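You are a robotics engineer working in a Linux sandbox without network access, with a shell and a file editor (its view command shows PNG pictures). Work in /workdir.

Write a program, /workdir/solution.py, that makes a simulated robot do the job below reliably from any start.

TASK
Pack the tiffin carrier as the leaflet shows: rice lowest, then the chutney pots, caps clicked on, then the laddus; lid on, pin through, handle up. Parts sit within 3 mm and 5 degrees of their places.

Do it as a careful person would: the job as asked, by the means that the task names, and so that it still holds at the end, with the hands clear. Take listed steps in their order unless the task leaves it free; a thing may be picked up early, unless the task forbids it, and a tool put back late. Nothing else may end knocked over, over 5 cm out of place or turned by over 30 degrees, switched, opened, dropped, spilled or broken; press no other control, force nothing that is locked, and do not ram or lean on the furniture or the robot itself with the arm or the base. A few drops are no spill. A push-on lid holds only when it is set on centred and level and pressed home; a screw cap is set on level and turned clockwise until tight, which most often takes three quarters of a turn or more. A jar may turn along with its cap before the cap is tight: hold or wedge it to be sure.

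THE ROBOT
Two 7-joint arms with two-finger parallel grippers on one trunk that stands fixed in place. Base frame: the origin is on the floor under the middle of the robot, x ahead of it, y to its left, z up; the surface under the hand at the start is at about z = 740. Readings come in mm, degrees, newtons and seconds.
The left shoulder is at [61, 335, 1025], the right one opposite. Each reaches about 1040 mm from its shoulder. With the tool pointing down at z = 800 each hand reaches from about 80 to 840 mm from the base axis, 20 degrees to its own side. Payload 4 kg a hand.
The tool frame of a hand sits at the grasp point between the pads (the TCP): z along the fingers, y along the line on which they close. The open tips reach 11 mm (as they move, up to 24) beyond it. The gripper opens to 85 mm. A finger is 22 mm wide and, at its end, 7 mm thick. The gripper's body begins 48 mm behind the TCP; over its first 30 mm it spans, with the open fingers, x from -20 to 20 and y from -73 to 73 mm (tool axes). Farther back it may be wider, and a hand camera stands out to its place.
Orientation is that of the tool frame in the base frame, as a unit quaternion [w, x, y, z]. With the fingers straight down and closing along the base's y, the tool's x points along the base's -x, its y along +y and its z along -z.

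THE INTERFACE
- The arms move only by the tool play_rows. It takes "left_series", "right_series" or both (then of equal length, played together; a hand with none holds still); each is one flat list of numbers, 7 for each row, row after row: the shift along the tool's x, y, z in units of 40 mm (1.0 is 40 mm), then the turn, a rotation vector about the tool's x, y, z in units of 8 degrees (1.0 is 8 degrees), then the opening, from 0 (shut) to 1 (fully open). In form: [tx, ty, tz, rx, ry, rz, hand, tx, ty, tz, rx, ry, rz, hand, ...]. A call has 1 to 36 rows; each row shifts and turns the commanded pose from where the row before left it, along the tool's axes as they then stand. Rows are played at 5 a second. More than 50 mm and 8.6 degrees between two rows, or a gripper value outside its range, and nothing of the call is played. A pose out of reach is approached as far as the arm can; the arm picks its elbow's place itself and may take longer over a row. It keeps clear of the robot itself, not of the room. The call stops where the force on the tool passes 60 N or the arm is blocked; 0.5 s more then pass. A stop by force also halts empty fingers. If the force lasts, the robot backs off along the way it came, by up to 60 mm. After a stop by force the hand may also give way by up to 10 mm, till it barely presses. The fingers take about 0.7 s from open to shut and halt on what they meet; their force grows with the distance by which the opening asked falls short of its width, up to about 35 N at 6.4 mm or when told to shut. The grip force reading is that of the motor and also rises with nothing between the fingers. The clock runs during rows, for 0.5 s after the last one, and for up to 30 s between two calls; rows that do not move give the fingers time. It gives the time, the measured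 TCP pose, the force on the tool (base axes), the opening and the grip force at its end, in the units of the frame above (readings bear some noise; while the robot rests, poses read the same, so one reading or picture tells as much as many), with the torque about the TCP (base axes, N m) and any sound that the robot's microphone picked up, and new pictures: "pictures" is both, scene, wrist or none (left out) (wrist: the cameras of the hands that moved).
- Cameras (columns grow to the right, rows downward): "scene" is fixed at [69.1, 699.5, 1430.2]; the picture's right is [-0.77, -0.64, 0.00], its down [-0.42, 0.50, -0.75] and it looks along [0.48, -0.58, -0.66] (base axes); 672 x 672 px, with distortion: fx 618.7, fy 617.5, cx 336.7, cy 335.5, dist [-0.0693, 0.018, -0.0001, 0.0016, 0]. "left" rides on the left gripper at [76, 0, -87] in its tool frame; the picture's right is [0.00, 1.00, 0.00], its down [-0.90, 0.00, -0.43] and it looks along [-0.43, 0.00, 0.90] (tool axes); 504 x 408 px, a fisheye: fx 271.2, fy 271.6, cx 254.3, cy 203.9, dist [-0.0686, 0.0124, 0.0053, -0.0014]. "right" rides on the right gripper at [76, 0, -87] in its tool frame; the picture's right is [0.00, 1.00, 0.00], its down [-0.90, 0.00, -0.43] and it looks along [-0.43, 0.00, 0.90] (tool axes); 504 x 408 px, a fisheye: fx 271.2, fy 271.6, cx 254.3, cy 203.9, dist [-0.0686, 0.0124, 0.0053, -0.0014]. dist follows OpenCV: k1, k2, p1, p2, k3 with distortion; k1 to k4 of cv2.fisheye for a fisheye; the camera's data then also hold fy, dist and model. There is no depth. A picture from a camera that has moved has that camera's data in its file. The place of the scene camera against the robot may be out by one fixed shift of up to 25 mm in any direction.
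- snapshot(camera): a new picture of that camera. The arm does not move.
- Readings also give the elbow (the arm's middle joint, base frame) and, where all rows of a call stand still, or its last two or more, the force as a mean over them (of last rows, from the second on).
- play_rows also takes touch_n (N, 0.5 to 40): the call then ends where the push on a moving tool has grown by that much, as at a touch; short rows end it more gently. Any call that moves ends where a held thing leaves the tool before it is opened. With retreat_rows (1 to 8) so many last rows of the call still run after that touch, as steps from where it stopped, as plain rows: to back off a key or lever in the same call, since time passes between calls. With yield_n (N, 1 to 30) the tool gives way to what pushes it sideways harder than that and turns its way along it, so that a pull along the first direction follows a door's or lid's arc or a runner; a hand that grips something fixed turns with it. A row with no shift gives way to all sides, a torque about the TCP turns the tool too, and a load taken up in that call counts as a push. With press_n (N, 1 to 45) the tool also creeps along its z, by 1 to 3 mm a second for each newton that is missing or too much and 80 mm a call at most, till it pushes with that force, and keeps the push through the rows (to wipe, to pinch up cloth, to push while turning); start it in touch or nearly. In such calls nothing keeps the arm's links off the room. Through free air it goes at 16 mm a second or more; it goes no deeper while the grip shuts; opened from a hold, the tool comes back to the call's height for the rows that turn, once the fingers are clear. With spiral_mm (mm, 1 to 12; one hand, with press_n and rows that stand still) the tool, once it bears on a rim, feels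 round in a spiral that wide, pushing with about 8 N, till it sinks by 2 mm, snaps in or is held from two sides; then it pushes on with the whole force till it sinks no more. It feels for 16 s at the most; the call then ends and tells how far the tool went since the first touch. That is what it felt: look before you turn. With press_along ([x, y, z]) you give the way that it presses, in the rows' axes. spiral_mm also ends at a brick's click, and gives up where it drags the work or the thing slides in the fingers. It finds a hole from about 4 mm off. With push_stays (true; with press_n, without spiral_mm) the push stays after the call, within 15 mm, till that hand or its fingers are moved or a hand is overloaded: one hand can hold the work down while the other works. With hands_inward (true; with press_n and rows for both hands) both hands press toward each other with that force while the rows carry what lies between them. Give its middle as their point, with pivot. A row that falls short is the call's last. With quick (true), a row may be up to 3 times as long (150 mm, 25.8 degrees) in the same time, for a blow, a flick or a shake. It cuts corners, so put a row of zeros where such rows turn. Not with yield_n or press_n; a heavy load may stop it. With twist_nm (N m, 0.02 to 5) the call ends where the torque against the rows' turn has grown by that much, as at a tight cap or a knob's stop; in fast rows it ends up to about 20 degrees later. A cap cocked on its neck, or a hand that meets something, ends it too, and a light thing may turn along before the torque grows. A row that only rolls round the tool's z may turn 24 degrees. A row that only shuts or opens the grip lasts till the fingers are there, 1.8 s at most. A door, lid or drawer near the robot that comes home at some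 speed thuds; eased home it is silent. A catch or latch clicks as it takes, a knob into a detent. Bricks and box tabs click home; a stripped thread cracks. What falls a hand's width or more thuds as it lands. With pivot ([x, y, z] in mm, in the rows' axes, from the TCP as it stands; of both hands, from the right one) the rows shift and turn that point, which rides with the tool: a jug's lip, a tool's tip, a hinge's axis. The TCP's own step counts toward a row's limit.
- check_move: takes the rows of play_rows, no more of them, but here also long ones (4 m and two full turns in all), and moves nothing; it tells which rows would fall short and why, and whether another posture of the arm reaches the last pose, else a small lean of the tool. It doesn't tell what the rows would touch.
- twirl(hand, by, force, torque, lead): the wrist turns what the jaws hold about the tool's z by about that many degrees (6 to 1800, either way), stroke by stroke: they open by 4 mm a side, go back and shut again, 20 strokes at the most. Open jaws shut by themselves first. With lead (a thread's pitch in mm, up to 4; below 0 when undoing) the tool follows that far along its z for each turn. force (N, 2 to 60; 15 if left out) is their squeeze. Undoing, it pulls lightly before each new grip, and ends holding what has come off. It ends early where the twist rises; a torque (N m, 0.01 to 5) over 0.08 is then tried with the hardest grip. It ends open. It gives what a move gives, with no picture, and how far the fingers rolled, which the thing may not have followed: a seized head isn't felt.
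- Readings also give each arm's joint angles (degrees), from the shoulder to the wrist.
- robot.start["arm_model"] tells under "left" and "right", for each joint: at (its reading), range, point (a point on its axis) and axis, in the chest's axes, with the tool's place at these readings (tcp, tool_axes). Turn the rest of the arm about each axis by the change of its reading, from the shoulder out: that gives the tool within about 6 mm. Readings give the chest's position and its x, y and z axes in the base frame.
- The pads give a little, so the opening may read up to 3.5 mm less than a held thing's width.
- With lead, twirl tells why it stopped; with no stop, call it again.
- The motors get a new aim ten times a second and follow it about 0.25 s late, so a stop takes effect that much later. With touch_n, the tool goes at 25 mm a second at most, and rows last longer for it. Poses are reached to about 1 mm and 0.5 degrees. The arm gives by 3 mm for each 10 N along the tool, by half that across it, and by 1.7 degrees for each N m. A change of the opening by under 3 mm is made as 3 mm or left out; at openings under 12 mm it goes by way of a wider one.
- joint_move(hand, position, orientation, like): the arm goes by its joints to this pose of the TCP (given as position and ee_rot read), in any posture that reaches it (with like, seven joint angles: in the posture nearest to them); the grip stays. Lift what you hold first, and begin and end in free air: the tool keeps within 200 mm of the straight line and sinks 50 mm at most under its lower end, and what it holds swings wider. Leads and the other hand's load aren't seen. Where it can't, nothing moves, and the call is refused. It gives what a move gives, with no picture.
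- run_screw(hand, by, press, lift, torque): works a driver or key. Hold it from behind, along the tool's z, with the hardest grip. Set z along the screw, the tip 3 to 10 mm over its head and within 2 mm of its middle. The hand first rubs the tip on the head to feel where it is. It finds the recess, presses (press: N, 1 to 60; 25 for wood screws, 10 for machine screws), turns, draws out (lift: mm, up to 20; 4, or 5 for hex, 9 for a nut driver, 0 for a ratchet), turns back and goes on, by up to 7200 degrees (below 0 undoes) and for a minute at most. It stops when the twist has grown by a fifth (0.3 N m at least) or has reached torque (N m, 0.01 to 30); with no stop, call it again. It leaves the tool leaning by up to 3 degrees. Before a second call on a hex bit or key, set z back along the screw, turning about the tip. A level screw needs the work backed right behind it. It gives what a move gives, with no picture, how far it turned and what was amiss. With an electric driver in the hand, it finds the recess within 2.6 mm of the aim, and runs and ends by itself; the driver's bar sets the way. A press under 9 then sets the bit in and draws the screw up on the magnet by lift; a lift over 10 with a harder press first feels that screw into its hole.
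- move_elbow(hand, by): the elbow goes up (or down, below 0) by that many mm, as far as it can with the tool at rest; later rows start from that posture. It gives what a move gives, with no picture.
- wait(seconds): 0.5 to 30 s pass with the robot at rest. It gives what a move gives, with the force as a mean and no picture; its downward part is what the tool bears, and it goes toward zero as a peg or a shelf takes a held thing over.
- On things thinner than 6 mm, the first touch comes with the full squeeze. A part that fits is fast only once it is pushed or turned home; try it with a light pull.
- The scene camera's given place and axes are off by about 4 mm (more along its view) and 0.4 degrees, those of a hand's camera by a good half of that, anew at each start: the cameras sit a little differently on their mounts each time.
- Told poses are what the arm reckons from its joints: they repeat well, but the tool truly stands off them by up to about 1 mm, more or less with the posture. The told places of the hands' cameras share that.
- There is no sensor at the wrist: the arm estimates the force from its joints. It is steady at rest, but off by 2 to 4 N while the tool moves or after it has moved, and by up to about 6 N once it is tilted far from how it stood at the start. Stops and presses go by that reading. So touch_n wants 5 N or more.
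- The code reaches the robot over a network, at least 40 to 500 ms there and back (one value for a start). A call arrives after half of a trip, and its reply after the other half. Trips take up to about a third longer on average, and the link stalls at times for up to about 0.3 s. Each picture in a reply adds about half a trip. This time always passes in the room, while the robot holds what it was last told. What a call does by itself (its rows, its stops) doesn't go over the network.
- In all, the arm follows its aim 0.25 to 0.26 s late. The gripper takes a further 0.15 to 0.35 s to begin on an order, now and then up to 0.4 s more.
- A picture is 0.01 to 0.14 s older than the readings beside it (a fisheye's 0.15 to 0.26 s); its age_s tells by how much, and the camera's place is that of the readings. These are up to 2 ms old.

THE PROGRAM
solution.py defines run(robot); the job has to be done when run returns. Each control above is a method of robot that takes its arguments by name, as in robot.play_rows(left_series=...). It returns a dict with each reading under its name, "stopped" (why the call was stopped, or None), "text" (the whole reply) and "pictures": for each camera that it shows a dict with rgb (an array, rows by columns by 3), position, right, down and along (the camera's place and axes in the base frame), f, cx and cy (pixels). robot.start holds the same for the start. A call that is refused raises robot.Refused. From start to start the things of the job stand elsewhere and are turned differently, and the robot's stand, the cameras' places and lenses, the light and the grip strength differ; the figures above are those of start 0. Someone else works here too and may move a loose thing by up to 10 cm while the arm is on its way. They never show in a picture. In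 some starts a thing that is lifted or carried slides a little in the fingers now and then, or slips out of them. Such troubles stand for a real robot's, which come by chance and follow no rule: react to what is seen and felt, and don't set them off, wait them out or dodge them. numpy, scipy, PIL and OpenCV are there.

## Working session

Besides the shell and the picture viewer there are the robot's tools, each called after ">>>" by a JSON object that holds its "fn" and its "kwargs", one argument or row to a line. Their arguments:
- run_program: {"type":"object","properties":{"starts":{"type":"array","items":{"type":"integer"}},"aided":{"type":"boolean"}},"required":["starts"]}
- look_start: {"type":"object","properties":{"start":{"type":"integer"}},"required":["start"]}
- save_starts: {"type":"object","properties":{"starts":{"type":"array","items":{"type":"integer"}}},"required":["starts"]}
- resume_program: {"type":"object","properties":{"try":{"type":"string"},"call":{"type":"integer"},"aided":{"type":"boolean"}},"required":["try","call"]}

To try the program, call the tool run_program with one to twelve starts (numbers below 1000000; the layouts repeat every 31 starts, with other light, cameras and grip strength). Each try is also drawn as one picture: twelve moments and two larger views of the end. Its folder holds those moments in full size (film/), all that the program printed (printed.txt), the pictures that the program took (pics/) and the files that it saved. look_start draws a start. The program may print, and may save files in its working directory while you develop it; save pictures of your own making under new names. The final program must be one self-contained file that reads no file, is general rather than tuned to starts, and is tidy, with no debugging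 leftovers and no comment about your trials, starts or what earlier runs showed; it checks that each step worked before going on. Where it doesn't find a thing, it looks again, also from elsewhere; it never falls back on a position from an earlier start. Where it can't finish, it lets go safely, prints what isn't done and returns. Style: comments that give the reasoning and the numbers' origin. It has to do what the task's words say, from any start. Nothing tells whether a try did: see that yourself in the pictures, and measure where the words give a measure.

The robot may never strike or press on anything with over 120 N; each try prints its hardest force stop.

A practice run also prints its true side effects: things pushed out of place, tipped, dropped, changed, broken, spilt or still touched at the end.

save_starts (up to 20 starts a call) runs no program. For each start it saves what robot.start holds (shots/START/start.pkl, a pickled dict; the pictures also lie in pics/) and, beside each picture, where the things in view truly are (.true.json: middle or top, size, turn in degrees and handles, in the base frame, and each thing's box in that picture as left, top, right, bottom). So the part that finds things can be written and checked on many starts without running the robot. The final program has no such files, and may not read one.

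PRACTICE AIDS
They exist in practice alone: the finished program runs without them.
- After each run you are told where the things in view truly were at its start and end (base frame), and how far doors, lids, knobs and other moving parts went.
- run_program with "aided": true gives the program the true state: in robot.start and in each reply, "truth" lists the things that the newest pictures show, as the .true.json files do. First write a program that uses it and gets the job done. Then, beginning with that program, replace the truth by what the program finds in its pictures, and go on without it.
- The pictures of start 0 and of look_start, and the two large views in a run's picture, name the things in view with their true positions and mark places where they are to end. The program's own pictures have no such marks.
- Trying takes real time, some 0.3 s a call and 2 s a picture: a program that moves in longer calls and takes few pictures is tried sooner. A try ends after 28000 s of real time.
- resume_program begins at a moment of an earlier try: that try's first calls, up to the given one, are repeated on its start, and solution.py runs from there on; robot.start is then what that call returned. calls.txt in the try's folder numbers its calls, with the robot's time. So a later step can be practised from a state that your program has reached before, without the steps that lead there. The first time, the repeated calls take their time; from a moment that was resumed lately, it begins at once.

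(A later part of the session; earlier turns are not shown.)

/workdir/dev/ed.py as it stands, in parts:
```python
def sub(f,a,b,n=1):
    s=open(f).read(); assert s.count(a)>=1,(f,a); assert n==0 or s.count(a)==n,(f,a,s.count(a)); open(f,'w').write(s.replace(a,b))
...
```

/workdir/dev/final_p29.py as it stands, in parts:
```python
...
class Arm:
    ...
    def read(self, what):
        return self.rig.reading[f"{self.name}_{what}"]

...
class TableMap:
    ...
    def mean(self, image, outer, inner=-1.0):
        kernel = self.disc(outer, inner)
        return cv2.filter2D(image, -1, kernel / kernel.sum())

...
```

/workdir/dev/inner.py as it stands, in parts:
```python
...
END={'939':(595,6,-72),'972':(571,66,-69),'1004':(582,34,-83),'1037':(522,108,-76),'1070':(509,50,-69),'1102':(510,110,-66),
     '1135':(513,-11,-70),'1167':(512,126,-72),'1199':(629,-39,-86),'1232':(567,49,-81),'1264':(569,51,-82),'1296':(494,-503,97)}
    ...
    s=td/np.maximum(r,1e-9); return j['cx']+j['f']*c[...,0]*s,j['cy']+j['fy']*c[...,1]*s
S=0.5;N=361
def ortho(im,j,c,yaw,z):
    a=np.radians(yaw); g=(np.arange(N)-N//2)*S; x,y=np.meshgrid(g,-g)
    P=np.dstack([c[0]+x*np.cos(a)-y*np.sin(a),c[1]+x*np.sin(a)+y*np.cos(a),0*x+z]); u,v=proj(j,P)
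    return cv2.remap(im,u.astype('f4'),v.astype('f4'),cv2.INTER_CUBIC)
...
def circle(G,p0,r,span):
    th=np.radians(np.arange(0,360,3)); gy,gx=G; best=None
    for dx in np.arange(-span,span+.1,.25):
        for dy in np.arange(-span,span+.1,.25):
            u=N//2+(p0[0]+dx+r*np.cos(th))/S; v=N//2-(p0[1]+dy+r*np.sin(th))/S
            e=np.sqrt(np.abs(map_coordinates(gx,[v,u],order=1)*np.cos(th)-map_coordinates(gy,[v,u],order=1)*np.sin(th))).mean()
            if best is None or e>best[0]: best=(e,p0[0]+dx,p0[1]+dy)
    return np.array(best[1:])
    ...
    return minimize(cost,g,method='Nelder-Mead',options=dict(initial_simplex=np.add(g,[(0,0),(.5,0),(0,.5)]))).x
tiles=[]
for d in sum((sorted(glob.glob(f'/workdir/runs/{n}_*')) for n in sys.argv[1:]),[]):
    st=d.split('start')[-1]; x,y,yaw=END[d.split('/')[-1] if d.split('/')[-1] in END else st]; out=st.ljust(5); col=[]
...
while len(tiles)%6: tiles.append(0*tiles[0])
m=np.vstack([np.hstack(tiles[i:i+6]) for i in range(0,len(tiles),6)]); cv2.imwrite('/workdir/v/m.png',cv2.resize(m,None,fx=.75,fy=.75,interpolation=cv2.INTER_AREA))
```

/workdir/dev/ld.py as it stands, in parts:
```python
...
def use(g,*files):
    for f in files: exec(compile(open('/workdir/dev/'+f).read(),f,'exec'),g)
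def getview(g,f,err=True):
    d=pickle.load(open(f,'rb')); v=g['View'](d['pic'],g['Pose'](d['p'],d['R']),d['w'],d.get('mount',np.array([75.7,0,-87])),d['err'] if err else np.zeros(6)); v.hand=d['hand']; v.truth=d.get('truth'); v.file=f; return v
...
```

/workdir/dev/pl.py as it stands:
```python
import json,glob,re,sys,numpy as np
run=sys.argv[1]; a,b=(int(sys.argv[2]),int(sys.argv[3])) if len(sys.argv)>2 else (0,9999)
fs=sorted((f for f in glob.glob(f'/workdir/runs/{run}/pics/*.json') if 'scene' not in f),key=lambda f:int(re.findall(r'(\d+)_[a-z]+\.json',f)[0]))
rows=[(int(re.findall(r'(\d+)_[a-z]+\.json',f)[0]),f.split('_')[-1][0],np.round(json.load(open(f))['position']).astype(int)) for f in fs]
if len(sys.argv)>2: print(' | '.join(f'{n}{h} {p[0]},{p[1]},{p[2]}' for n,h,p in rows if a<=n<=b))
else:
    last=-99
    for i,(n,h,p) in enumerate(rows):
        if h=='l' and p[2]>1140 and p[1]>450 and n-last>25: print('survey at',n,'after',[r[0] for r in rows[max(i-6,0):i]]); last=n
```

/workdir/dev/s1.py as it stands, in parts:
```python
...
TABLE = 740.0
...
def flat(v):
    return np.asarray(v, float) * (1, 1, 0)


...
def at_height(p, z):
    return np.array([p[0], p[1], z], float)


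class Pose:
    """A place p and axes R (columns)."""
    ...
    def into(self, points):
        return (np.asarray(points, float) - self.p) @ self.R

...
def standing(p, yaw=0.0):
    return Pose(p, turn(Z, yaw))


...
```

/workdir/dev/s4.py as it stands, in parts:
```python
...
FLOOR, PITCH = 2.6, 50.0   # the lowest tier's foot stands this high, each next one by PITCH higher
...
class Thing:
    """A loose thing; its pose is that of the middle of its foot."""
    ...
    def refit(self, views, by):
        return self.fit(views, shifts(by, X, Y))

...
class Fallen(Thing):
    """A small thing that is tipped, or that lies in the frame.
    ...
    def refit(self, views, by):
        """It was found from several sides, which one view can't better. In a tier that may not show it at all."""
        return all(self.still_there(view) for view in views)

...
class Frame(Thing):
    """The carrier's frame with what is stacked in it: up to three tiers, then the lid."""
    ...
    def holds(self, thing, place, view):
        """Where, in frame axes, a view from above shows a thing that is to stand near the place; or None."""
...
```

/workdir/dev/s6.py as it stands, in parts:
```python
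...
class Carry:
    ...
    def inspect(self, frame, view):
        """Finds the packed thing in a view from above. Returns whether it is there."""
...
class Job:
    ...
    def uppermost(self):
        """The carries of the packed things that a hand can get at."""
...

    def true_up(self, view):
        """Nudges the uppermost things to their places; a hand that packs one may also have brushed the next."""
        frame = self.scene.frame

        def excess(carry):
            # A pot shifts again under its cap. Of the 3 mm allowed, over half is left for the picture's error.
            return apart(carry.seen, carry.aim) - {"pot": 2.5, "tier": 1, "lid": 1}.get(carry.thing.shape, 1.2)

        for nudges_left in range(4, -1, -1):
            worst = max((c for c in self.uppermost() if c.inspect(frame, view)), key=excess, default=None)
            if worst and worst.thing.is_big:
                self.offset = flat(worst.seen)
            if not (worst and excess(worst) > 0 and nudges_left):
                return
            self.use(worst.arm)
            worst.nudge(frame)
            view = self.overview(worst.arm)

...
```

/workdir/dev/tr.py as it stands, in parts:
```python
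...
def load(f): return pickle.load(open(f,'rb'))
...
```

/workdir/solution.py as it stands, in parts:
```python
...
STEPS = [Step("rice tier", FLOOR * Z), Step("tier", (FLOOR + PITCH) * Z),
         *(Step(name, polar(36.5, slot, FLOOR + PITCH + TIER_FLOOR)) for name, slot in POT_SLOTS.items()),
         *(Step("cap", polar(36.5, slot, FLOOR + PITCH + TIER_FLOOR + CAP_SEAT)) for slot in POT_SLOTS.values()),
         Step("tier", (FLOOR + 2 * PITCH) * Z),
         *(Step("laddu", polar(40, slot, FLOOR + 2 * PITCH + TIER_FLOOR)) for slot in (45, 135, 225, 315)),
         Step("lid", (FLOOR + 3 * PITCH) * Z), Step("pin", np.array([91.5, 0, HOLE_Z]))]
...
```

```bash
cd /workdir/dev; cat > big.py <<'EOF'
import re
src=open('inner.py').read().split("tiles=[]\n")[0].replace("S=0.5;N=361","S=0.25;N=641"); exec(src)
t=[]
for run,pic in (('049_start1037','498_right'),('050_start1135','684_right'),('050_start1232','400_left')):
    f=f'/workdir/runs/{run}/pics/{pic}'; j=json.load(open(f+'.json')); im=cv2.imread(f+'.png'); x,y,yaw=END[run.split('start')[1]]
    o=ortho(im,j,(x,y),yaw,832); o=(255*(o/255.)**0.6).astype('u1'); cv2.putText(o,run,(5,22),0,0.8,(0,0,255),2); t.append(o)
    b,g,r=ortho(im,j,(x,y),yaw,832).astype('f4').transpose(2,0,1); G=np.gradient(gaussian_filter(b-r,4))
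    P=[36.5*np.array([np.cos(np.radians(s)),np.sin(np.radians(s))]) for s in (90,210,330)]
    C=[circle(G,q,26.5,8) for q in P]; print(run,[np.round(c-q,1) for c,q in zip(C,P)],'sides (63.2):',[round(float(np.linalg.norm(C[i]-C[i-1])),1) for i in range(3)])
cv2.imwrite('/workdir/v/m.png',np.hstack(t))
EOF
python3 big.py; python3 pl.py 050_start1135 640 720;  python3 pl.py 050_start1232 370 420; python3 pl.py 049_start1037 470 510
```

```text
049_start1037 [array([-2.2,  3.8]), array([0.2, 3. ]), array([-0.5,  5. ])] sides (63.2): [63.0, 62.7, 62.5]
050_start1135 [array([ 1.2, -2.2]), array([ 0.8, -1.5]), array([-1.5, -2.8])] sides (63.2): [62.3, 62.8, 61.0]
050_start1232 [array([1.2, 1.5]), array([1. , 1.8]), array([1.2, 0.2])] sides (63.2): [64.3, 63.1, 63.5]
641r 512,-11,1128 | 644r 545,-364,1124 | 648r 546,-365,930 | 650r 546,-364,869 | 652r 547,-364,869 | 656r 510,-14,1123 | 659r 499,-92,976 | 672r 512,-11,1129 | 684r 512,-12,1129 | 688l 733,367,1124 | 692l 734,368,957 | 694l 733,369,898 | 696l 732,369,898 | 700l 493,3,1123 | 703l 438,22,1025 | 711l 512,-10,1127 | 715r 498,-444,1128 | 719r 498,-444,942
371l 533,-34,927 | 373l 533,-35,869 | 375l 533,-35,869 | 379l 565,46,1124 | 382l 538,-28,976 | 400l 569,48,1128 | 402l 752,247,1107 | 406l 751,248,941 | 408l 750,248,881 | 410l 750,247,880 | 415l 567,49,1107 | 418l 477,96,1009
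471r 501,19,970 | 485r 524,109,1128 | 498r 524,110,1128 | 502l 761,378,1107 | 506l 761,379,940 | 508l 761,378,881 | 510l 761,378,881
```

View /workdir/v/m.png

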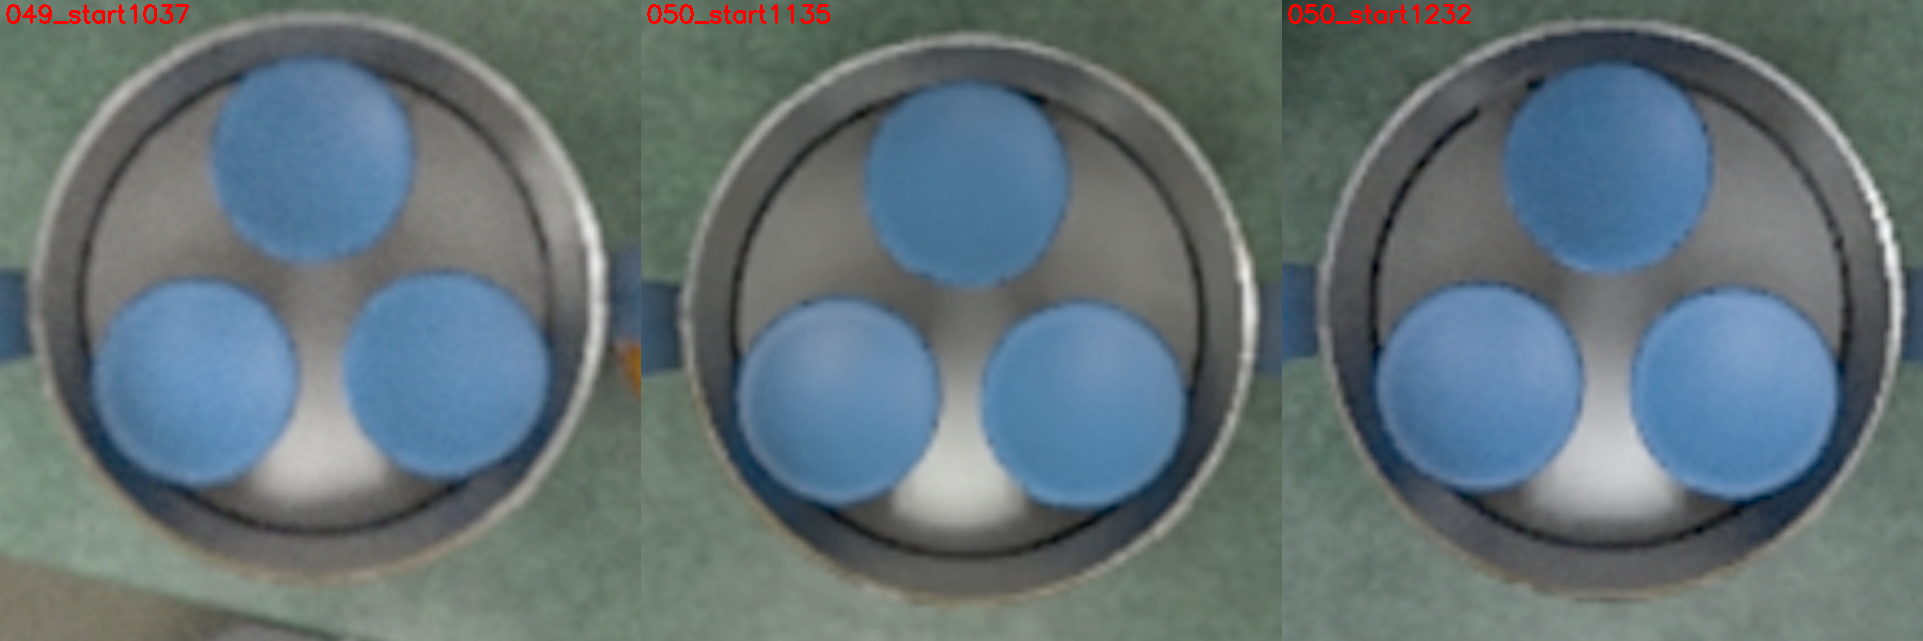

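```bash
cd /workdir/dev; cat > st3.py <<'EOF'
import glob,pickle,re,sys,numpy as np
np.set_printoptions(precision=1,suppress=True,linewidth=200)
def pol(r,a): return r*np.array([np.cos(np.radians(a)),np.sin(np.radians(a))])
A=[]
for d in sum((sorted(glob.glob(f'/workdir/runs/{n}_*')) for n in sys.argv[1:]),[]):
    last={}
    for f in sorted(glob.glob(d+'/v*.pkl'),key=lambda f:int(re.findall(r'v(\d+)\.pkl',f)[0])):
        v=pickle.load(open(f,'rb')); c=v['ctx']
        if c and v['truth'] and 'overview' in c['who'] and c['done'] in (2,8,9,13): last[c['done']]=v['truth']
    out=d.split('/')[-1].ljust(12)
    for a,b,z,name,zz,r,slots in ((2,8,820,'blue pot cap',827,36.5,(90,210,330)),(9,13,870,'laddu',868,40,(45,135,225,315))):
        if b not in last or a not in last: continue
        def rel(T,name,z):
            F=[t for t in T if t['name']=='tiffin frame'][0]; y=np.radians(F['yaw']); R=np.array([[np.cos(y),np.sin(y)],[-np.sin(y),np.cos(y)]])
            return [R@np.subtract(t['centre'],F['centre'])[:2] for t in T if t['name']==name and abs(t['centre'][2]-z)<5]
        try: t0,t1=rel(last[a],'tiffin tier',z)[0],rel(last[b],'tiffin tier',z)[0]
        except IndexError: continue
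        P=rel(last[b],name,zz)
        if len(P)<len(slots): continue
        e=[min((p-pol(r,s) for p in P),key=np.linalg.norm) for s in slots]
        f,t=max(map(np.linalg.norm,e)),max(np.linalg.norm(x-t1) for x in e); A.append((a,np.linalg.norm(t1-t0),np.linalg.norm(t1),f,t))
        out+=f' | tier {t0}->{t1} worst: frame {f:.1f} tier {t:.1f}'
    print(out)
A=np.array(A)
for a in (2,9): print(a,'mean',A[A[:,0]==a].mean(0)[1:],'max',A[A[:,0]==a].max(0)[1:])
EOF
python3 st3.py 031 033 035 036 037 039
```

```text
031_start10  | tier [0.8 0.5]->[0.3 1.4] worst: frame 1.2 tier 1.6 | tier [-0.5  0.8]->[-0.5  0.8] worst: frame 0.9 tier 1.6
031_start13  | tier [-2.  1.]->[-2.  2.] worst: frame 1.9 tier 1.8 | tier [-2.  0.]->[-2.  0.] worst: frame 2.3 tier 2.4
031_start15  | tier [1. 1.]->[0.1 2. ] worst: frame 1.2 tier 2.8 | tier [1.1 2. ]->[1.1 2. ] worst: frame 1.9 tier 1.9
031_start18  | tier [0. 0.]->[0. 0.] worst: frame 1.3 tier 1.3
031_start4   | tier [ 0.9 -0.3]->[1.3 0.6] worst: frame 2.1 tier 1.2 | tier [0. 0.]->[0. 0.] worst: frame 1.5 tier 1.5
031_start9   | tier [0. 0.]->[0.3 1. ] worst: frame 1.8 tier 1.6 | tier [0. 0.]->[ 1.  -0.3] worst: frame 1.3 tier 1.6
033_start0  
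033_start1   | tier [ 2.  -0.2]->[ 2.  -0.2] worst: frame 1.6 tier 0.9
033_start2   | tier [0. 0.]->[0.1 1. ] worst: frame 1.3 tier 1.5
033_start3   | tier [0. 0.]->[0. 0.] worst: frame 0.9 tier 0.9 | tier [0.1 1. ]->[0.1 1. ] worst: frame 1.7 tier 1.7
033_start5   | tier [1.2 0.7]->[0.2 1. ] worst: frame 0.5 tier 1.3 | tier [0. 0.]->[0. 0.] worst: frame 2.2 tier 2.2
033_start7   | tier [0. 0.]->[0.2 1. ] worst: frame 1.0 tier 1.3 | tier [-1.2 -0.8]->[-1.2 -0.8] worst: frame 0.7 tier 2.0
035_start17  | tier [0.5 0.9]->[1.5 2.6] worst: frame 8.6 tier 9.9
035_start19  | tier [ 0.9 -0.5]->[ 1.8 -0.9] worst: frame 2.1 tier 1.6 | tier [ 0.4 -1.4]->[ 0.4 -1.4] worst: frame 1.5 tier 1.8
035_start20  | tier [0. 0.]->[0.3 1. ] worst: frame 1.5 tier 0.8 | tier [0.3 1. ]->[0.3 1. ] worst: frame 1.3 tier 1.2
035_start21 
035_start22  | tier [0.1 1. ]->[0.1 1. ] worst: frame 1.5 tier 1.8 | tier [0.1 1. ]->[0.1 1. ] worst: frame 2.2 tier 1.2
035_start23  | tier [0. 0.]->[0.2 1. ] worst: frame 1.0 tier 0.9 | tier [0. 0.]->[0.3 2. ] worst: frame 0.8 tier 1.7
036_start11  | tier [0. 0.]->[0. 0.] worst: frame 0.9 tier 0.9 | tier [-1.9  0.7]->[-1.9  0.7] worst: frame 2.3 tier 2.6
036_start12  | tier [ 1.  -0.1]->[1.1 0.9] worst: frame 2.1 tier 2.5 | tier [-0.1 -1. ]->[-0.1 -1. ] worst: frame 1.4 tier 1.9
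036_start24  | tier [-1.   0.2]->[0. 0.] worst: frame 1.0 tier 1.0 | tier [ 1.  -0.2]->[ 1.  -0.2] worst: frame 0.8 tier 1.5
036_start27  | tier [1. 0.]->[0. 0.] worst: frame 1.1 tier 1.1 | tier [-1.  0.]->[0. 0.] worst: frame 1.2 tier 1.2
036_start28  | tier [0.4 0.9]->[0.4 0.9] worst: frame 1.3 tier 1.3 | tier [0. 0.]->[0. 0.] worst: frame 1.4 tier 1.4
036_start29 
037_start14  | tier [0. 0.]->[-0.7  1.2] worst: frame 1.2 tier 1.7 | tier [-1.   0.3]->[-1.   0.3] worst: frame 1.2 tier 2.1
037_start16  | tier [-0.9  0.3]->[-0.6  1.3] worst: frame 1.8 tier 1.7 | tier [-0.6  1.3]->[-0.6  1.3] worst: frame 1.3 tier 1.3
037_start17  | tier [-0.3  1.4]->[-0.3  1.4] worst: frame 1.2 tier 1.1 | tier [0. 0.]->[-0.8  0.5] worst: frame 1.3 tier 1.7
037_start21  | tier [-1.   0.1]->[-1.   0.1] worst: frame 1.5 tier 1.6 | tier [-2.   0.1]->[-2.   0.1] worst: frame 2.2 tier 1.8
037_start25  | tier [-1.   0.1]->[-1.1 -0.9] worst: frame 1.2 tier 0.7 | tier [0. 0.]->[0. 0.] worst: frame 1.8 tier 1.8
037_start29  | tier [0.6 0.8]->[0. 0.] worst: frame 1.5 tier 1.5 | tier [-1.4 -0.2]->[-1.4 -0.2] worst: frame 1.3 tier 1.9
039_start16  | tier [0. 0.]->[0.2 1. ] worst: frame 1.3 tier 1.4
039_start19  | tier [0. 0.]->[0.3 0.9] worst: frame 1.1 tier 1.4
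2 mean [0.8 1.1 1.6 1.7] max [2.  3.  8.6 9.9]
9 mean [0.2 1.1 1.5 1.7] max [2.  2.2 2.3 2.6]
```

```bash
cd /workdir/dev; grep -n "class View" -A62 s3.py; grep -n "def fit_outline" -A32 s3.py; cat ld.py
```

```text
8:class View:
9-    """A picture from a hand's fisheye camera, with the tool's pose and opening."""
10-
11-    def __init__(self, picture, tool, width, mount, mount_error):
12-        self.rgb, self.tool, self.width = np.asarray(picture["rgb"]), tool, width
13-        u, _, vt = np.linalg.svd(np.array([picture[k] for k in ("right", "down", "along")], float).T)
14-        # The camera's place is counted from the tool's, so that what is seen fits the arm's readings.
15-        self.told = Pose(tool.out(mount), u @ vt)
16-        self.focal = np.array([picture["f"], picture["fy"]], float)
17-        self.centre = np.array([picture["cx"], picture["cy"]], float)
18-        self.k = np.array(picture["dist"], float)
19-        self.edge_maps = {}
20-        self.correct(mount_error)
21-
22-    def correct(self, error):
23-        """Puts the camera off its told pose by a shift and a turn in its own axes."""
24-        self.camera = self.told @ Pose(error[:3], turn(error[3:], 1))
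25-
26-    def lens(self, t2):
27-        k = self.k
28-        return 1 + t2 * (k[0] + t2 * (k[1] + t2 * (k[2] + t2 * k[3])))
29-
30-    def project(self, points):
31-        q = self.camera.into(points)
32-        r = np.hypot(q[..., 0], q[..., 1]) + 1e-9
33-        t = np.minimum(np.arctan2(r, q[..., 2]), 1.5)
34-        return q[..., :2] * (t * self.lens(t * t) / r)[..., None] * self.focal + self.centre
35-
36-    def hit(self, pixels, z):
37-        """Where the pixels' rays meet the level z."""
38-        d = (np.asarray(pixels, float) - self.centre) / self.focal
39-        t = bent = np.linalg.norm(d, axis=-1) + 1e-12
40-        for _ in range(8):
41-            t = bent / self.lens(t * t)
42-        rays = np.concatenate([d * (np.sin(t) / bent)[..., None], np.cos(t)[..., None]], -1) @ self.camera.R.T
43-        return self.camera.p + rays * ((z - self.camera.p[2]) / np.minimum(rays[..., 2], -1e-3))[..., None]
44-
45-    def blank(self, mask, points):
46-        """Clears the mask where the convex body with these corners is seen."""
47-        cv2.fillConvexPoly(mask, cv2.convexHull(np.int32(np.round(self.project(points)))), 0)
48-
49-    @cached_property
50-    def shown(self):
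51-        """1 where the picture shows the room, 0 on the hand and outside the lens's circle."""
52-        rows, columns = self.rgb.shape[:2]
53-        v, u = np.mgrid[:rows, :columns]
54-        mask = np.float32(np.hypot(u - columns / 2, v - rows / 2) < 0.545 * columns)
55-        mask[int(0.86 * rows):] = 0  # the palm
56-        mask[:2] = mask[:, :2] = mask[:, -2:] = 0
57-        corners = np.array(list(product((-1, 1), repeat=3)))
58-        for block in hand_blocks(round(self.width)):
59-            points = block[0] + corners @ block[1:]
60-            if points[:, 2].max() > -47:
61-                self.blank(mask, self.tool.out(points))
62-        return cv2.erode(mask, np.ones((3, 3)))
63-
64-    def without(self, points):
65-        """The view with the convex body with these corners left out."""
66-        view = copy(self)
67-        view.shown, view.edge_maps = self.shown.copy(), {}
68-        self.blank(view.shown, points)
69-        return view
70-
242:def fit_outline(outline, colour, pose, views, freedoms):
243-    """The pose that puts the outline on the pictures' edges, and their mean strength there.
244-
245-    Each freedom is a move (see `evidence`) as large as may be needed. They
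246-    are tried on ever finer grids; a small cost keeps what isn't seen as it was.
247-    """
248-    freedoms = np.array(freedoms, float)
249-    across = (41, 15, 9, 5, 5)[len(freedoms) - 1]
250-    grid = np.array(list(product(np.linspace(-1, 1, across), repeat=len(freedoms))))
251-    lever = np.radians(np.linalg.norm(outline[:, :3], axis=1).mean() / 2)
252-    reach = np.linalg.norm(freedoms * (1, 1, 1, lever, lever, lever), axis=1).max()
253-    span, gone = 1.0, np.zeros(len(freedoms))
254-    while span * reach > 0.25:
255-        step = 2 * span / (across - 1)
256-        total, _ = evidence(outline, colour, pose, views, span * grid @ freedoms, 0.5 * step * reach)
257-        best = span * grid[np.argmax(total - ((gone + span * grid) ** 2).sum(1))]
258-        move = best @ freedoms
259-        pose, gone, span = Pose(pose.p + move[:3], turn(move[3:], 1) @ pose.R), gone + best, 1.3 * step
260-    total, count = evidence(outline, colour, pose, views)
261-    return pose, total[0] / max(count, len(outline) / 4)
262-
263-
264-def shifts(size, *axes):
265-    return [(*size * axis, 0, 0, 0) for axis in axes]
266-
267-
268-def turns(size, *axes):
269-    return [(0, 0, 0, *size * axis) for axis in axes]
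import sys,glob,pickle,os; sys.path.insert(0,'/workdir/dev')
from tr import *
def use(g,*files):
    for f in files: exec(compile(open('/workdir/dev/'+f).read(),f,'exec'),g)
def getview(g,f,err=True):
    d=pickle.load(open(f,'rb')); v=g['View'](d['pic'],g['Pose'](d['p'],d['R']),d['w'],d.get('mount',np.array([75.7,0,-87])),d['err'] if err else np.zeros(6)); v.hand=d['hand']; v.truth=d.get('truth'); v.file=f; return v
def getviews(g,run,err=True): return [getview(g,f,err) for f in sorted(glob.glob(f'/workdir/runs/{run}/v*.pkl'))]
def bgr(v,s=1): 
    im=np.ascontiguousarray(v.rgb[...,::-1]); im=cv2.resize(im,None,fx=s,fy=s,interpolation=cv2.INTER_CUBIC if s>=1 else cv2.INTER_AREA)
    cv2.putText(im,os.path.basename(getattr(v,'file','')),(3,12),0,.45,(0,255,255)); return im
def dots(im,v,P,s=1,col=(0,0,255),r=0):
    for x,y in (v.project(P).reshape(-1,2)+.5)*s-.5:
        if abs(x)<5000 and abs(y)<5000: cv2.circle(im,(int(round(x)),int(round(y))),r,col,-1)
```

```bash
cd /workdir/dev; grep -h "inspect 14 seen" /workdir/runs/03[1-9]_*/dev.txt | awk '!s[$1]++' | sed 's/ foot.*//' | cut -d' ' -f4- | tr '\n' ';' | cut -c1-2500; echo; grep -n "class Pin" -A62 s4.py
```

```text
inspect 14 seen[-2.  0.] TRUE pin off[-0.3 -1.4];inspect 14 seen[-0.  0.] TRUE pin off[ 1.4 -0.3];inspect 14 seen[-2. -0.] TRUE pin off[-2.  0.];inspect 14 seen[-0.3 -0. ] TRUE pin off[0. 1.];inspect 14 seen[ 1.2 -0. ] TRUE pin off[ 3.2 -0.1];inspect 14 seen[-0.2  0. ] TRUE pin off[0. 0.];inspect 14 seen[-1. -0.] TRUE pin off[-0.1 -1. ];inspect 14 seen[0.5 0. ] TRUE pin off[1.1 0.9];inspect 14 seen[-0. -0.] TRUE pin off[ 1.  -0.2];inspect 14 seen[-0. -0.] TRUE pin off[0. 0.];inspect 14 seen[ 0.2 -0. ] TRUE pin off[ 0.4 -1.4];inspect 14 seen[0.2 0. ] TRUE pin off[0. 0.];inspect 14 seen[ 2.5 -0. ] TRUE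 pin off[2.1 0.7];inspect 14 seen[ 0.7 -0. ] TRUE pin off[0. 0.];inspect 14 seen[ 0.7 -0. ] TRUE pin off[2.1 0.7];inspect 14 seen[ 1.5 -0. ] TRUE pin off[0.4 0.9];inspect 14 seen[-0.3 -0. ] TRUE pin off[0.4 0.9];inspect 14 seen[-0.3  0. ] TRUE pin off[0.1 1. ];inspect 14 seen[ 1.2 -0. ] TRUE pin off[ 2.  -0.3];inspect 14 seen[-0.8 -0. ] TRUE pin off[0.2 1. ];inspect 14 seen[1.2 0. ] TRUE pin off[ 2. -0.];inspect 14 seen[-0.  0.] TRUE pin off[ 1. -0.];inspect 14 seen[1.2 0. ] TRUE pin off[2.2 0.2];inspect 14 seen[ 0.5 -0. ] TRUE pin off[0.7 1.9];inspect 14 seen[ 2.5 -0. ] TRUE pin off[3.4 1.2];inspect 14 seen[-0. -0.] TRUE pin off[1.2 0.7];inspect 14 seen[-2.3  0. ] TRUE pin off[-2.2 -0.3];inspect 14 seen[0.7 0. ] TRUE pin off[0.3 0.9];inspect 14 seen[2. 0.] TRUE pin off[ 2.2 -0.3];inspect 14 seen[-0.  0.] TRUE pin off[0. 0.];inspect 14 seen[-0.5  0. ] TRUE pin off[0. 0.];inspect 14 seen[ 1.7 -0. ] TRUE pin off[ 3.  -0.3];inspect 14 seen[ 0.5 -0. ] TRUE pin off[ 1.  -0.1];

324:class Pin(Thing):
325-    """The locking pin, which may lie flat or with one end up on something."""
326-
327-    is_round = False
328-
329-    @staticmethod
330-    def lying(p, yaw, slope=PIN_SLOPE, z=PIN_HEAD):
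331-        return Pose(at_height(p, TABLE + z), turn(Z, yaw) @ turn(Y, slope))
332-
333-    def at(self, p, yaw):
334-        return self.lying(p, yaw)
335-
336-    @property
337-    def is_flat(self):
338-        return np.all(self.pose.out([0 * X, PIN_TIP * X])[:, 2] - TABLE < (PIN_HEAD + 3, 7))
339-
340-    def refit(self, views, by):
341-        return self.fit(views, shifts(by, X, Y) + turns(0.5 * by, Z))
342-
343-    def recheck(self, view):
344-        """In the frame the shaft's edges don't tell how far in it is; the end of the head's red top does."""
345-        top = self.pose.out(level_grid((-24, -3), (8, 3), 0.25, PIN_HEAD - 1.5))  # it hangs 1.5 mm low in the holes
346-        red = view.sample(view.shares["red"], top).mean(1)
347-        end = np.argmax(red > red.max() / 2) * 0.25 - 24 - 1  # the head's dark edge takes 1 mm
348-        self.pose = self.pose.moved((end + 12.5) * self.pose.R[:, 0])
349-        return red.max() > 0.3 and self.still_there(view)
350-
351-    def locate(self, views):
352-        self.best_of([self.lying(self.pose.p, yaw, s, 14) for yaw in range(0, 360, 2) for s in (3, -4)], views)
353-        for size in (8, 3):
354-            freedoms = shifts(size, X, Y, Z) + turns(size / 2, Z, self.pose.R[:, 1])
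355-            self.pose = fit_outline(self.outline, None, self.pose, views, freedoms)[0]
356-        if self.is_flat:
357-            self.pose = self.lying(self.pose.p, self.pose.yaw)
358-        return self.refit(views, 3)
359-
360-    def posts(self):
361-        line = self.pose.out(np.outer(np.arange(-6, PIN_TIP, 6), X))
362-        thick = np.where(np.arange(len(line))[:, None] < 3, PIN_HEAD + 1, 3)
363-        return np.hstack([line + thick * Z, thick])
364-
365-    def underside(self):
366-        return np.array([(x, 0, 0, PIN_HEAD if x < 12 else 2.5) for x in np.arange(-6, PIN_TIP, 6)])
367-
368-
369-class TableMap:
370-    """The table seen from above, put together from several views."""
371-
372-    STEP = 3.0
373-
374-    def __init__(self, views):
375-        self.views, self.levels = views, {}
376-        self.grid = level_grid((0, -1150), (1200, 900), self.STEP, TABLE)
377-        self.bare = self.level(0)["table"]
378-        self.on_table = np.zeros(self.bare.shape, np.uint8)
379-        cells = cv2.findNonZero(cv2.erode(np.uint8(self.bare > 0.5), self.disc(9)))
380-        if cells is None:
381-            raise Trouble("the table is not to be seen")
382-        cv2.fillConvexPoly(self.on_table, cv2.convexHull(cells), 1)
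383-
384-    def level(self, z):
385-        """For each colour, how surely each spot at a height has it. Slanting views count less."""
386-        z = 8 * round(z / 8)
```

```bash
cd /workdir/dev; cat > st4.py <<'EOF'
from ld import *
import re
g={}; use(g,'s1.py','s2.py','s3.py','s4.py'); globals().update(g)
np.set_printoptions(precision=1,suppress=True,linewidth=200)
E={}
for d in sum((sorted(glob.glob(f'/workdir/runs/{n}_*')) for n in sys.argv[1:]),[]):
    row=[]
    for f in sorted(glob.glob(d+'/v*.pkl'),key=lambda f:int(re.findall(r'v(\d+)\.pkl',f)[0])):
        c=pickle.load(open(f,'rb'))['ctx']
        if not(c and 'overview' in c['who'] and c['done'] in (2,5,7,8,9,12,13)): continue
        v=getview(g,f); T=v.truth; F=[t for t in T or [] if t['name']=='tiffin frame']
        st=c['frame'][2]; t=[t for t in T or [] if t['name']=='tiffin tier' and abs(t['centre'][2]-720-50*st)<5]
        if not(F and t): continue
        fr=Frame('frame',Pose(*c['frame'][:2]),st)
        if not fr.refit([v],6): continue
        th=Thing('tier',fr.pose); s=fr.holds(th,(FLOOR+PITCH*(st-1))*Z,v)
        true=standing(at_height(F[0]['centre'],TABLE),F[0]['yaw']).into(t[0]['centre'])
        if s is None: print('none',f); continue
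        E.setdefault(c['done'],[]).append((s-true)[:2])
for k in sorted(E): e=np.array(E[k]); print(k,len(e),'mean',e.mean(0),'sd',e.std(0),'max',np.linalg.norm(e,axis=1).max().round(1))
EOF
python3 st4.py 036 037 039
```

```text
2 19 mean [-0.  -0.2] sd [0.5 0.4] max 1.3
5 16 mean [ 0.1 -0.4] sd [0.5 0.7] max 1.4
7 23 mean [0.2 0.2] sd [0.5 0.6] max 1.4
8 36 mean [0.1 0.1] sd [0.6 0.7] max 1.6
9 21 mean [ 0.3 -0.2] sd [0.6 0.4] max 1.4
12 19 mean [0.2 0. ] sd [0.6 0.4] max 1.4
13 31 mean [ 0.7 -0. ] sd [0.7 0.3] max 1.6
```

```bash
cd /workdir/dev; mkdir -p bak50; cp s?.py bak50/; cat > p30.py <<'EOF'
from ed import *
sub('s4.py',"* 0.25 - 24 - 1  # the head's dark edge takes 1 mm","* 0.25 - 24 - 1.5  # the head's dark edge takes 1.5 mm")
sub('s6.py','''    def true_up(self, view):
''','''    def follow_stack(self, view):
        """Keeps the aims of the small things up with their tier, which pressing on the caps drags by 1 or 2 mm."""
        top = self.packed[max(number for number, carry in self.packed.items() if carry.thing.is_big)]
        if top.inspect(self.scene.frame, view):
            self.offset = flat(top.seen)
        for carry in self.uppermost():
            if carry.thing.shape in Fallen.SHAPES:
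                carry.aim = STEPS[carry.number].place + self.offset / 2

    def true_up(self, view):
''')
sub('s6.py','''            worst = max((c for c in self.uppermost() if c.inspect(frame, view)), key=excess, default=None)
            if worst and worst.thing.is_big:
                self.offset = flat(worst.seen)
''','''            self.follow_stack(view)
            worst = max((c for c in self.uppermost() if c.inspect(frame, view)), key=excess, default=None)
''')
EOF
python3 p30.py; bash mk2.sh s1.py s2.py s3.py s4.py s5.py s6.py && python3 lint.py; cp /workdir/solution.py final_p30.py; bash mk2.sh s1.py s2.py s3.py s4.py s5.py s6.py dbg.py
```

```text
undefined set()
unused {'_'}
self attrs set()
lines 2355 long []
```

>>> {"fn": "run_program", "kwargs": {
  "starts": [1135,1232,1037,27,28,29],
  "aided": true
}}

```text
start 1135: the program ran to its end; ended at 1836 s after 662 calls; force stops 0; side effects: none; picture: runs/051_start1135/film.png
truly, at the start (base frame, mm): tiffin frame middle [536.0, 0.0, 843.0], turned 0.0 degrees; rice tier middle [475.0, 174.0, 767.0], turned -80.0 degrees; tiffin tier middle [682.0, 184.0, 767.0], turned -85.0 degrees; tiffin tier middle [649.0, 376.0, 767.0], turned -100.0 degrees; chutney pot middle [436.0, -124.0, 755.0], turned 177.0 degrees; chutney pot middle [612.0, -402.0, 755.0], turned 158.0 degrees; chutney pot middle [438.0, -389.0, 755.0], turned 132.0 degrees; laddu middle [489.0, -477.0, 759.0], turned 91.0 degrees; laddu middle [720.0, -69.0, 759.0], turned -122.0 degrees; laddu middle [600.0, -140.0, 759.0], turned 160.0 degrees; laddu middle [852.0, -141.0, 759.0], turned -75.0 degrees; tiffin lid middle [463.0, 365.0, 755.0], turned -86.0 degrees; locking pin middle [540.0, -266.0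, 746.0], turned 20.0 degrees; blue pot cap middle [678.0, 6.0, 745.0], turned -172.0 degrees; blue pot cap middle [467.0, -247.0, 745.0], turned -76.0 degrees; blue pot cap middle [528.0, -362.0, 745.0], turned -110.0 degrees
truly, at the end (base frame, mm): tiffin frame middle [511.0, -10.0, 843.0], turned -61.0 degrees; rice tier middle [511.0, -10.0, 771.0], turned -88.0 degrees; tiffin lid middle [511.0, -10.0, 908.0], turned -93.0 degrees; locking pin middle [510.0, -10.0, 927.0], turned -61.0 degrees
the rice tier has slid in the fingers
ric0.0 tie1.0 gre1.2 red1.9 whi2.0 cap0.7 cap1.9 cap0.6 tie0.0 lad1.1 lad0.5 lad0.5 lad1.1 lid1.0 pin1.4 real 1474s

start 1232: the program ran to its end; ended at 2225 s after 855 calls; force stops 0; side effects: none; picture: runs/051_start1232/film.png
truly, at the start (base frame, mm): tiffin frame middle [599.0, 64.0, 843.0], turned -81.0 degrees; rice tier middle [474.0, 275.0, 767.0], turned -73.0 degrees; tiffin tier middle [650.0, 238.0, 767.0], turned -93.0 degrees; tiffin tier middle [650.0, 405.0, 767.0], turned -90.0 degrees; chutney pot middle [477.0, -193.0, 755.0], turned -31.0 degrees; chutney pot middle [425.0, 131.0, 755.0], turned 58.0 degrees; chutney pot middle [586.0, -163.0, 755.0], turned -117.0 degrees; laddu middle [571.0, -310.0, 759.0], turned 76.0 degrees; laddu middle [817.0, 17.0, 759.0], turned 49.0 degrees; laddu middle [489.0, -374.0, 759.0], turned -58.0 degrees; laddu middle [415.0, -376.0, 759.0], turned 34.0 degrees; tiffin lid middle [466.0, 538.0, 755.0], turned -119.0 degrees; locking pin middle [773.0, -197.0, 746.0], turned -135.0 degrees; blue pot cap middle [528.0, -79.0, 745.0], turned -174.0 degrees; blue pot cap middle [672.0, -351.0, 745.0], turned -75.0 degrees; blue pot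 cap middle [488.0, -298.0, 745.0], turned -75.0 degrees
truly, at the end (base frame, mm): tiffin frame middle [570.0, 51.0, 843.0], turned -81.0 degrees; rice tier middle [570.0, 51.0, 771.0], turned -156.0 degrees; tiffin tier middle [572.0, 51.0, 870.0], turned 53.0 degrees; tiffin tier middle [571.0, 51.0, 820.0], turned 34.0 degrees; tiffin lid middle [572.0, 50.0, 908.0], turned -143.0 degrees; locking pin middle [569.0, 50.0, 927.0], turned -81.0 degrees
truly, parts that move: tiffin handle turns from -100 (shut) to 0 (open) degrees: -100 at the start, -100 to 1.4 on the way, 1.4 at the end
the left arm was stopped in row 8 (left hand): the held thing left the tool
the right arm was stopped in row 7 (right hand): the held thing left the tool
the left arm was stopped in row 7 (left hand): the held thing left the tool
ric1.4 tie1.0 gre0.3 red1.6 whi1.5 cap1.0 cap0.6 cap1.5 tie2.0 lad0.8 lad0.6 lad1.4 lad0.6 lid2.0 pin1.4 real 1691s

start 1037: the program ran to its end; ended at 1952 s after 814 calls; force stops 0; side effects: none; picture: runs/051_start1037/film.png
truly, at the start (base frame, mm): tiffin frame middle [605.0, 113.0, 843.0], turned -95.0 degrees; rice tier middle [537.0, 300.0, 767.0], turned -96.0 degrees; tiffin tier middle [717.0, 287.0, 767.0], turned -87.0 degrees; tiffin tier middle [714.0, 478.0, 767.0], turned -97.0 degrees; chutney pot middle [742.0, 30.0, 755.0], turned 118.0 degrees; chutney pot middle [782.0, -285.0, 755.0], turned -126.0 degrees; chutney pot middle [589.0, -252.0, 755.0], turned 51.0 degrees; laddu middle [536.0, -8.0, 759.0], turned 88.0 degrees; laddu middle [889.0, -102.0, 759.0], turned 13.0 degrees; laddu middle [586.0, -81.0, 759.0], turned -51.0 degrees; laddu middle [701.0, -280.0, 759.0], turned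 161.0 degrees; tiffin lid middle [500.0, 562.0, 755.0], turned 50.0 degrees; locking pin middle [507.0, -190.0, 746.0], turned -92.0 degrees; blue pot cap middle [458.0, -68.0, 745.0], turned -60.0 degrees; blue pot cap middle [595.0, -350.0, 745.0], turned 28.0 degrees; blue pot cap middle [458.0, -249.0, 745.0], turned -158.0 degrees
truly, at the end (base frame, mm): tiffin frame middle [524.0, 109.0, 843.0], turned -73.0 degrees; rice tier middle [524.0, 109.0, 771.0], turned 106.0 degrees; tiffin tier middle [524.0, 109.0, 870.0], turned 8.0 degrees; tiffin tier middle [525.0, 109.0, 820.0], turned -37.0 degrees; tiffin lid middle [525.0, 109.0, 908.0], turned 31.0 degrees; locking pin middle [524.0, 109.0, 927.0], turned -73.0 degrees
truly, parts that move: tiffin handle turns from -100 (shut) to 0 (open) degrees: -100 at the start, -100 to 1.7 on the way, 1.7 at the end
the frame is no longer where it was
the right arm was stopped in row 11 (right hand): the held thing left the tool
the right arm was stopped in row 8 (right hand): the held thing left the tool
ric0.0 tie2.2 gre0.4 red0.6 whi1.8 cap2.4 cap0.6 cap0.9 tie1.4 lad1.4 lad0.9 lad1.8 lad2.7 lid2.0 pin1.0 real 1601s

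start 27: the program ran to its end; ended at 1496 s after 576 calls; force stops 0; side effects: none; picture: runs/051_start27/film.png
truly, at the start (base frame, mm): tiffin frame middle [548.0, -117.0, 843.0], turned -172.0 degrees; rice tier middle [453.0, 57.0, 767.0], turned -90.0 degrees; tiffin tier middle [734.0, 77.0, 767.0], turned -107.0 degrees; tiffin tier middle [679.0, 287.0, 767.0], turned -115.0 degrees; chutney pot middle [419.0, -269.0, 755.0], turned 159.0 degrees; chutney pot middle [597.0, -279.0, 755.0], turned 145.0 degrees; chutney pot middle [471.0, -426.0, 755.0], turned -82.0 degrees; laddu middle [416.0, -104.0, 759.0], turned 34.0 degrees; laddu middle [415.0, -191.0, 759.0], turned -68.0 degrees; laddu middle [395.0, -461.0, 759.0], turned 64.0 degrees; laddu middle [710.0, -496.0, 759.0], turned -168.0 degrees; tiffin lid middle [480.0, 283.0, 755.0], turned -97.0 degrees; locking pin middle [760.0, -141.0, 746.0], turned -84.0 degrees; blue pot cap middle [720.0, -210.0, 745.0], turned 111.0 degrees; blue pot cap middle [590.0, -581.0, 745.0], turned 158.0 degrees; blue pot cap middle [797.0, -376.0, 745.0], turned -97.0 degrees
truly, at the end (base frame, mm): tiffin frame middle [606.0, -83.0, 843.0], turned -97.0 degrees; tiffin tier middle [607.0, -83.0, 870.0], turned -85.0 degrees; tiffin tier middle [608.0, -83.0, 820.0], turned -9.0 degrees; laddu middle [576.0, -108.0, 868.0], turned 33.0 degrees; laddu middle [583.0, -51.0, 868.0], turned 128.0 degrees; laddu middle [631.0, -115.0, 868.0], turned -63.0 degrees; laddu middle [638.0, -59.0, 868.0], turned -42.0 degrees; tiffin lid middle [607.0, -82.0, 908.0], turned 148.0 degrees; locking pin middle [606.0, -84.0, 927.0], turned -97.0 degrees
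truly, parts that move: tiffin handle turns from -100 (shut) to 0 (open) degrees: -100 at the start, -100 to -1.9 on the way, -2.4 at the end
the frame is no longer where it was
ric0.0 tie1.0 gre0.9 red0.7 whi0.2 cap0.9 cap0.7 cap0.2 tie0.0 lad0.6 lad0.8 lad0.8 lad0.6 lid0.0 pin0.0 real 1236s

start 28: the program ran to its end; ended at 1582 s after 579 calls; force stops 0; side effects: none; picture: runs/051_start28/film.png
truly, at the start (base frame, mm): tiffin frame middle [549.0, -77.0, 843.0], turned 14.0 degrees; rice tier middle [441.0, 166.0, 767.0], turned 90.0 degrees; tiffin tier middle [641.0, 125.0, 767.0], turned -105.0 degrees; tiffin tier middle [629.0, 315.0, 767.0], turned -86.0 degrees; chutney pot middle [877.0, -174.0, 755.0], turned 79.0 degrees; chutney pot middle [473.0, -380.0, 755.0], turned -3.0 degrees; chutney pot middle [418.0, -171.0, 755.0], turned 101.0 degrees; laddu middle [772.0, -178.0, 759.0], turned -10.0 degrees; laddu middle [722.0, -25.0, 759.0], turned 138.0 degrees; laddu middle [455.0, -277.0, 759.0], turned -56.0 degrees; laddu middle [695.0, -471.0, 759.0], turned 45.0 degrees; tiffin lid middle [451.0, 351.0, 755.0], turned 79.0 degrees; locking pin middle [743.0, -381.0, 746.0], turned 176.0 degrees; blue pot cap middle [606.0, -212.0, 745.0], turned -180.0 degrees; blue pot cap middle [722.0, -97.0, 745.0], turned 174.0 degrees; blue pot cap middle [532.0, -508.0, 745.0], turned 4.0 degrees
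truly, at the end (base frame, mm): tiffin frame middle [542.0, -70.0, 843.0], turned -75.0 degrees; rice tier middle [543.0, -70.0, 771.0], turned -59.0 degrees; tiffin tier middle [543.0, -69.0, 820.0], turned -121.0 degrees; tiffin tier middle [542.0, -69.0, 870.0], turned 97.0 degrees; tiffin lid middle [542.0, -70.0, 908.0], turned 58.0 degrees; locking pin middle [542.0, -71.0, 927.0], turned -74.0 degrees
ric1.0 tie1.0 gre1.4 red1.7 whi1.2 cap0.9 cap1.4 cap0.4 tie2.0 lad1.1 lad1.2 lad0.6 lad2.0 lid1.0 pin0.0 real 1297s

start 29: the program ran to its end; ended at 1842 s after 657 calls; force stops 0; side effects: none; picture: runs/051_start29/film.png
truly, at the start (base frame, mm): tiffin frame middle [646.0, 75.0, 843.0], turned -2.0 degrees; rice tier middle [459.0, 258.0, 767.0], turned -85.0 degrees; tiffin tier middle [642.0, 275.0, 767.0], turned -78.0 degrees; tiffin tier middle [646.0, 454.0, 767.0], turned -85.0 degrees; chutney pot middle [383.0, -6.0, 755.0], turned 175.0 degrees; chutney pot middle [628.0, -272.0, 755.0], turned -36.0 degrees; chutney pot middle [540.0, -171.0, 755.0], turned -51.0 degrees; laddu middle [515.0, -69.0, 759.0], turned 32.0 degrees; laddu middle [738.0, -62.0, 759.0], turned -150.0 degrees; laddu middle [529.0, 13.0, 759.0], turned -83.0 degrees; laddu middle [665.0, -350.0, 759.0], turned 2.0 degrees; tiffin lid middle [459.0, 509.0, 755.0], turned -109.0 degrees; locking pin middle [752.0, -198.0, 746.0], turned -129.0 degrees; blue pot cap middle [531.0, -270.0, 745.0], turned -130.0 degrees; blue pot cap middle [448.0, -158.0, 745.0], turned -87.0 degrees; blue pot cap middle [579.0, -405.0, 745.0], turned -54.0 degrees
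truly, at the end (base frame, mm): tiffin frame middle [464.0, 94.0, 843.0], turned -54.0 degrees; rice tier middle [464.0, 94.0, 770.0], turned 135.0 degrees; tiffin tier middle [465.0, 93.0, 820.0], turned -42.0 degrees; tiffin tier middle [466.0, 94.0, 870.0], turned 71.0 degrees; tiffin lid middle [465.0, 93.0, 908.0], turned -109.0 degrees; locking pin middle [464.0, 93.0, 927.0], turned -54.0 degrees
ric1.0 tie1.0 gre1.3 red0.7 whi1.7 cap0.9 cap2.3 cap0.6 tie1.0 lad0.7 lad0.7 lad1.7 lad0.8 lid0.0 pin1.0 real 1473s
```

```bash
cd /workdir/dev; cp final_p30.py /workdir/solution.py; python3 st3.py 051; for d in /workdir/runs/051_*; do echo $(basename $d) nudges $(grep -c " nudge " $d/dev.txt); done; for d in /workdir/runs/037_*; do echo $(basename $d) nudges $(grep -c " nudge " $d/dev.txt); done; grep "inspect 12\|inspect 8 " /workdir/runs/051_start1037/dev.txt | tail -8; grep "find_handle" /workdir/runs/051_start27/dev.txt
```

```text
051_start1037 | tier [0.3 1. ]->[-0.3  2.2] worst: frame 2.4 tier 1.9 | tier [-0.6  1.3]->[-0.6  1.3] worst: frame 2.7 tier 1.3
051_start1135 | tier [ 0.9 -0.5]->[ 0.9 -0.5] worst: frame 1.9 tier 1.1 | tier [0. 0.]->[0. 0.] worst: frame 1.1 tier 1.1
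051_start1232 | tier [0. 0.]->[0.2 1. ] worst: frame 1.5 tier 1.2 | tier [0.3 2. ]->[0.3 2. ] worst: frame 1.4 tier 1.6
051_start27  | tier [1.  0.1]->[-0.1  1. ] worst: frame 0.9 tier 1.0 | tier [0. 0.]->[0. 0.] worst: frame 0.8 tier 0.8
051_start28  | tier [-1.   0.3]->[-1.   0.3] worst: frame 1.4 tier 1.4 | tier [-1.9  0.6]->[-1.9  0.6] worst: frame 2.0 tier 1.9
051_start29  | tier [1.4 0.2]->[0.6 0.8] worst: frame 2.3 tier 2.3 | tier [0.6 0.8]->[0.6 0.8] worst: frame 1.7 tier 0.8
2 mean [0.8 1.2 1.8 1.5] max [1.4 2.2 2.4 2.3]
9 mean [0.  1.1 1.6 1.3] max [0.  2.  2.7 1.9]
051_start1037 nudges 11
051_start1135 nudges 8
051_start1232 nudges 8
051_start27 nudges 3
051_start28 nudges 4
051_start29 nudges 12
037_start14 nudges 9
037_start16 nudges 7
037_start17 nudges 8
037_start21 nudges 12
037_start25 nudges 4
037_start29 nudges 14
#514   inspect 8 seen[0.5 0.9] TRUE tier off[-0.6  1.3] foot0.4 tilt0
#526   inspect 8 seen[0.4 1.3] TRUE tier off[-0.6  1.3] foot0.4 tilt0
#538   inspect 8 seen[0.4 1.1] TRUE tier off[-0.6  1.3] foot0.4 tilt0
#551   inspect 8 seen[0.7 0.8] TRUE tier off[-0.6  1.3] foot0.4 tilt0
#641   inspect 8 seen[0.7 0.4] TRUE tier off[-0.6  1.3] foot0.4 tilt0
#666   inspect 12 seen[-0.4  1.4] TRUE laddu off[-0.9  2.6] foot0.0 tilt0
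#666   inspect 8 seen[0.4 0.7] TRUE tier off[-0.6  1.3] foot0.4 tilt0
#666   inspect 12 seen[-0.3  1.3] TRUE laddu off[-0.9  2.6] foot0.0 tilt0
#563   find_handle -10.0
#565   find_handle -10.0
#574   find_handle 89.0
```

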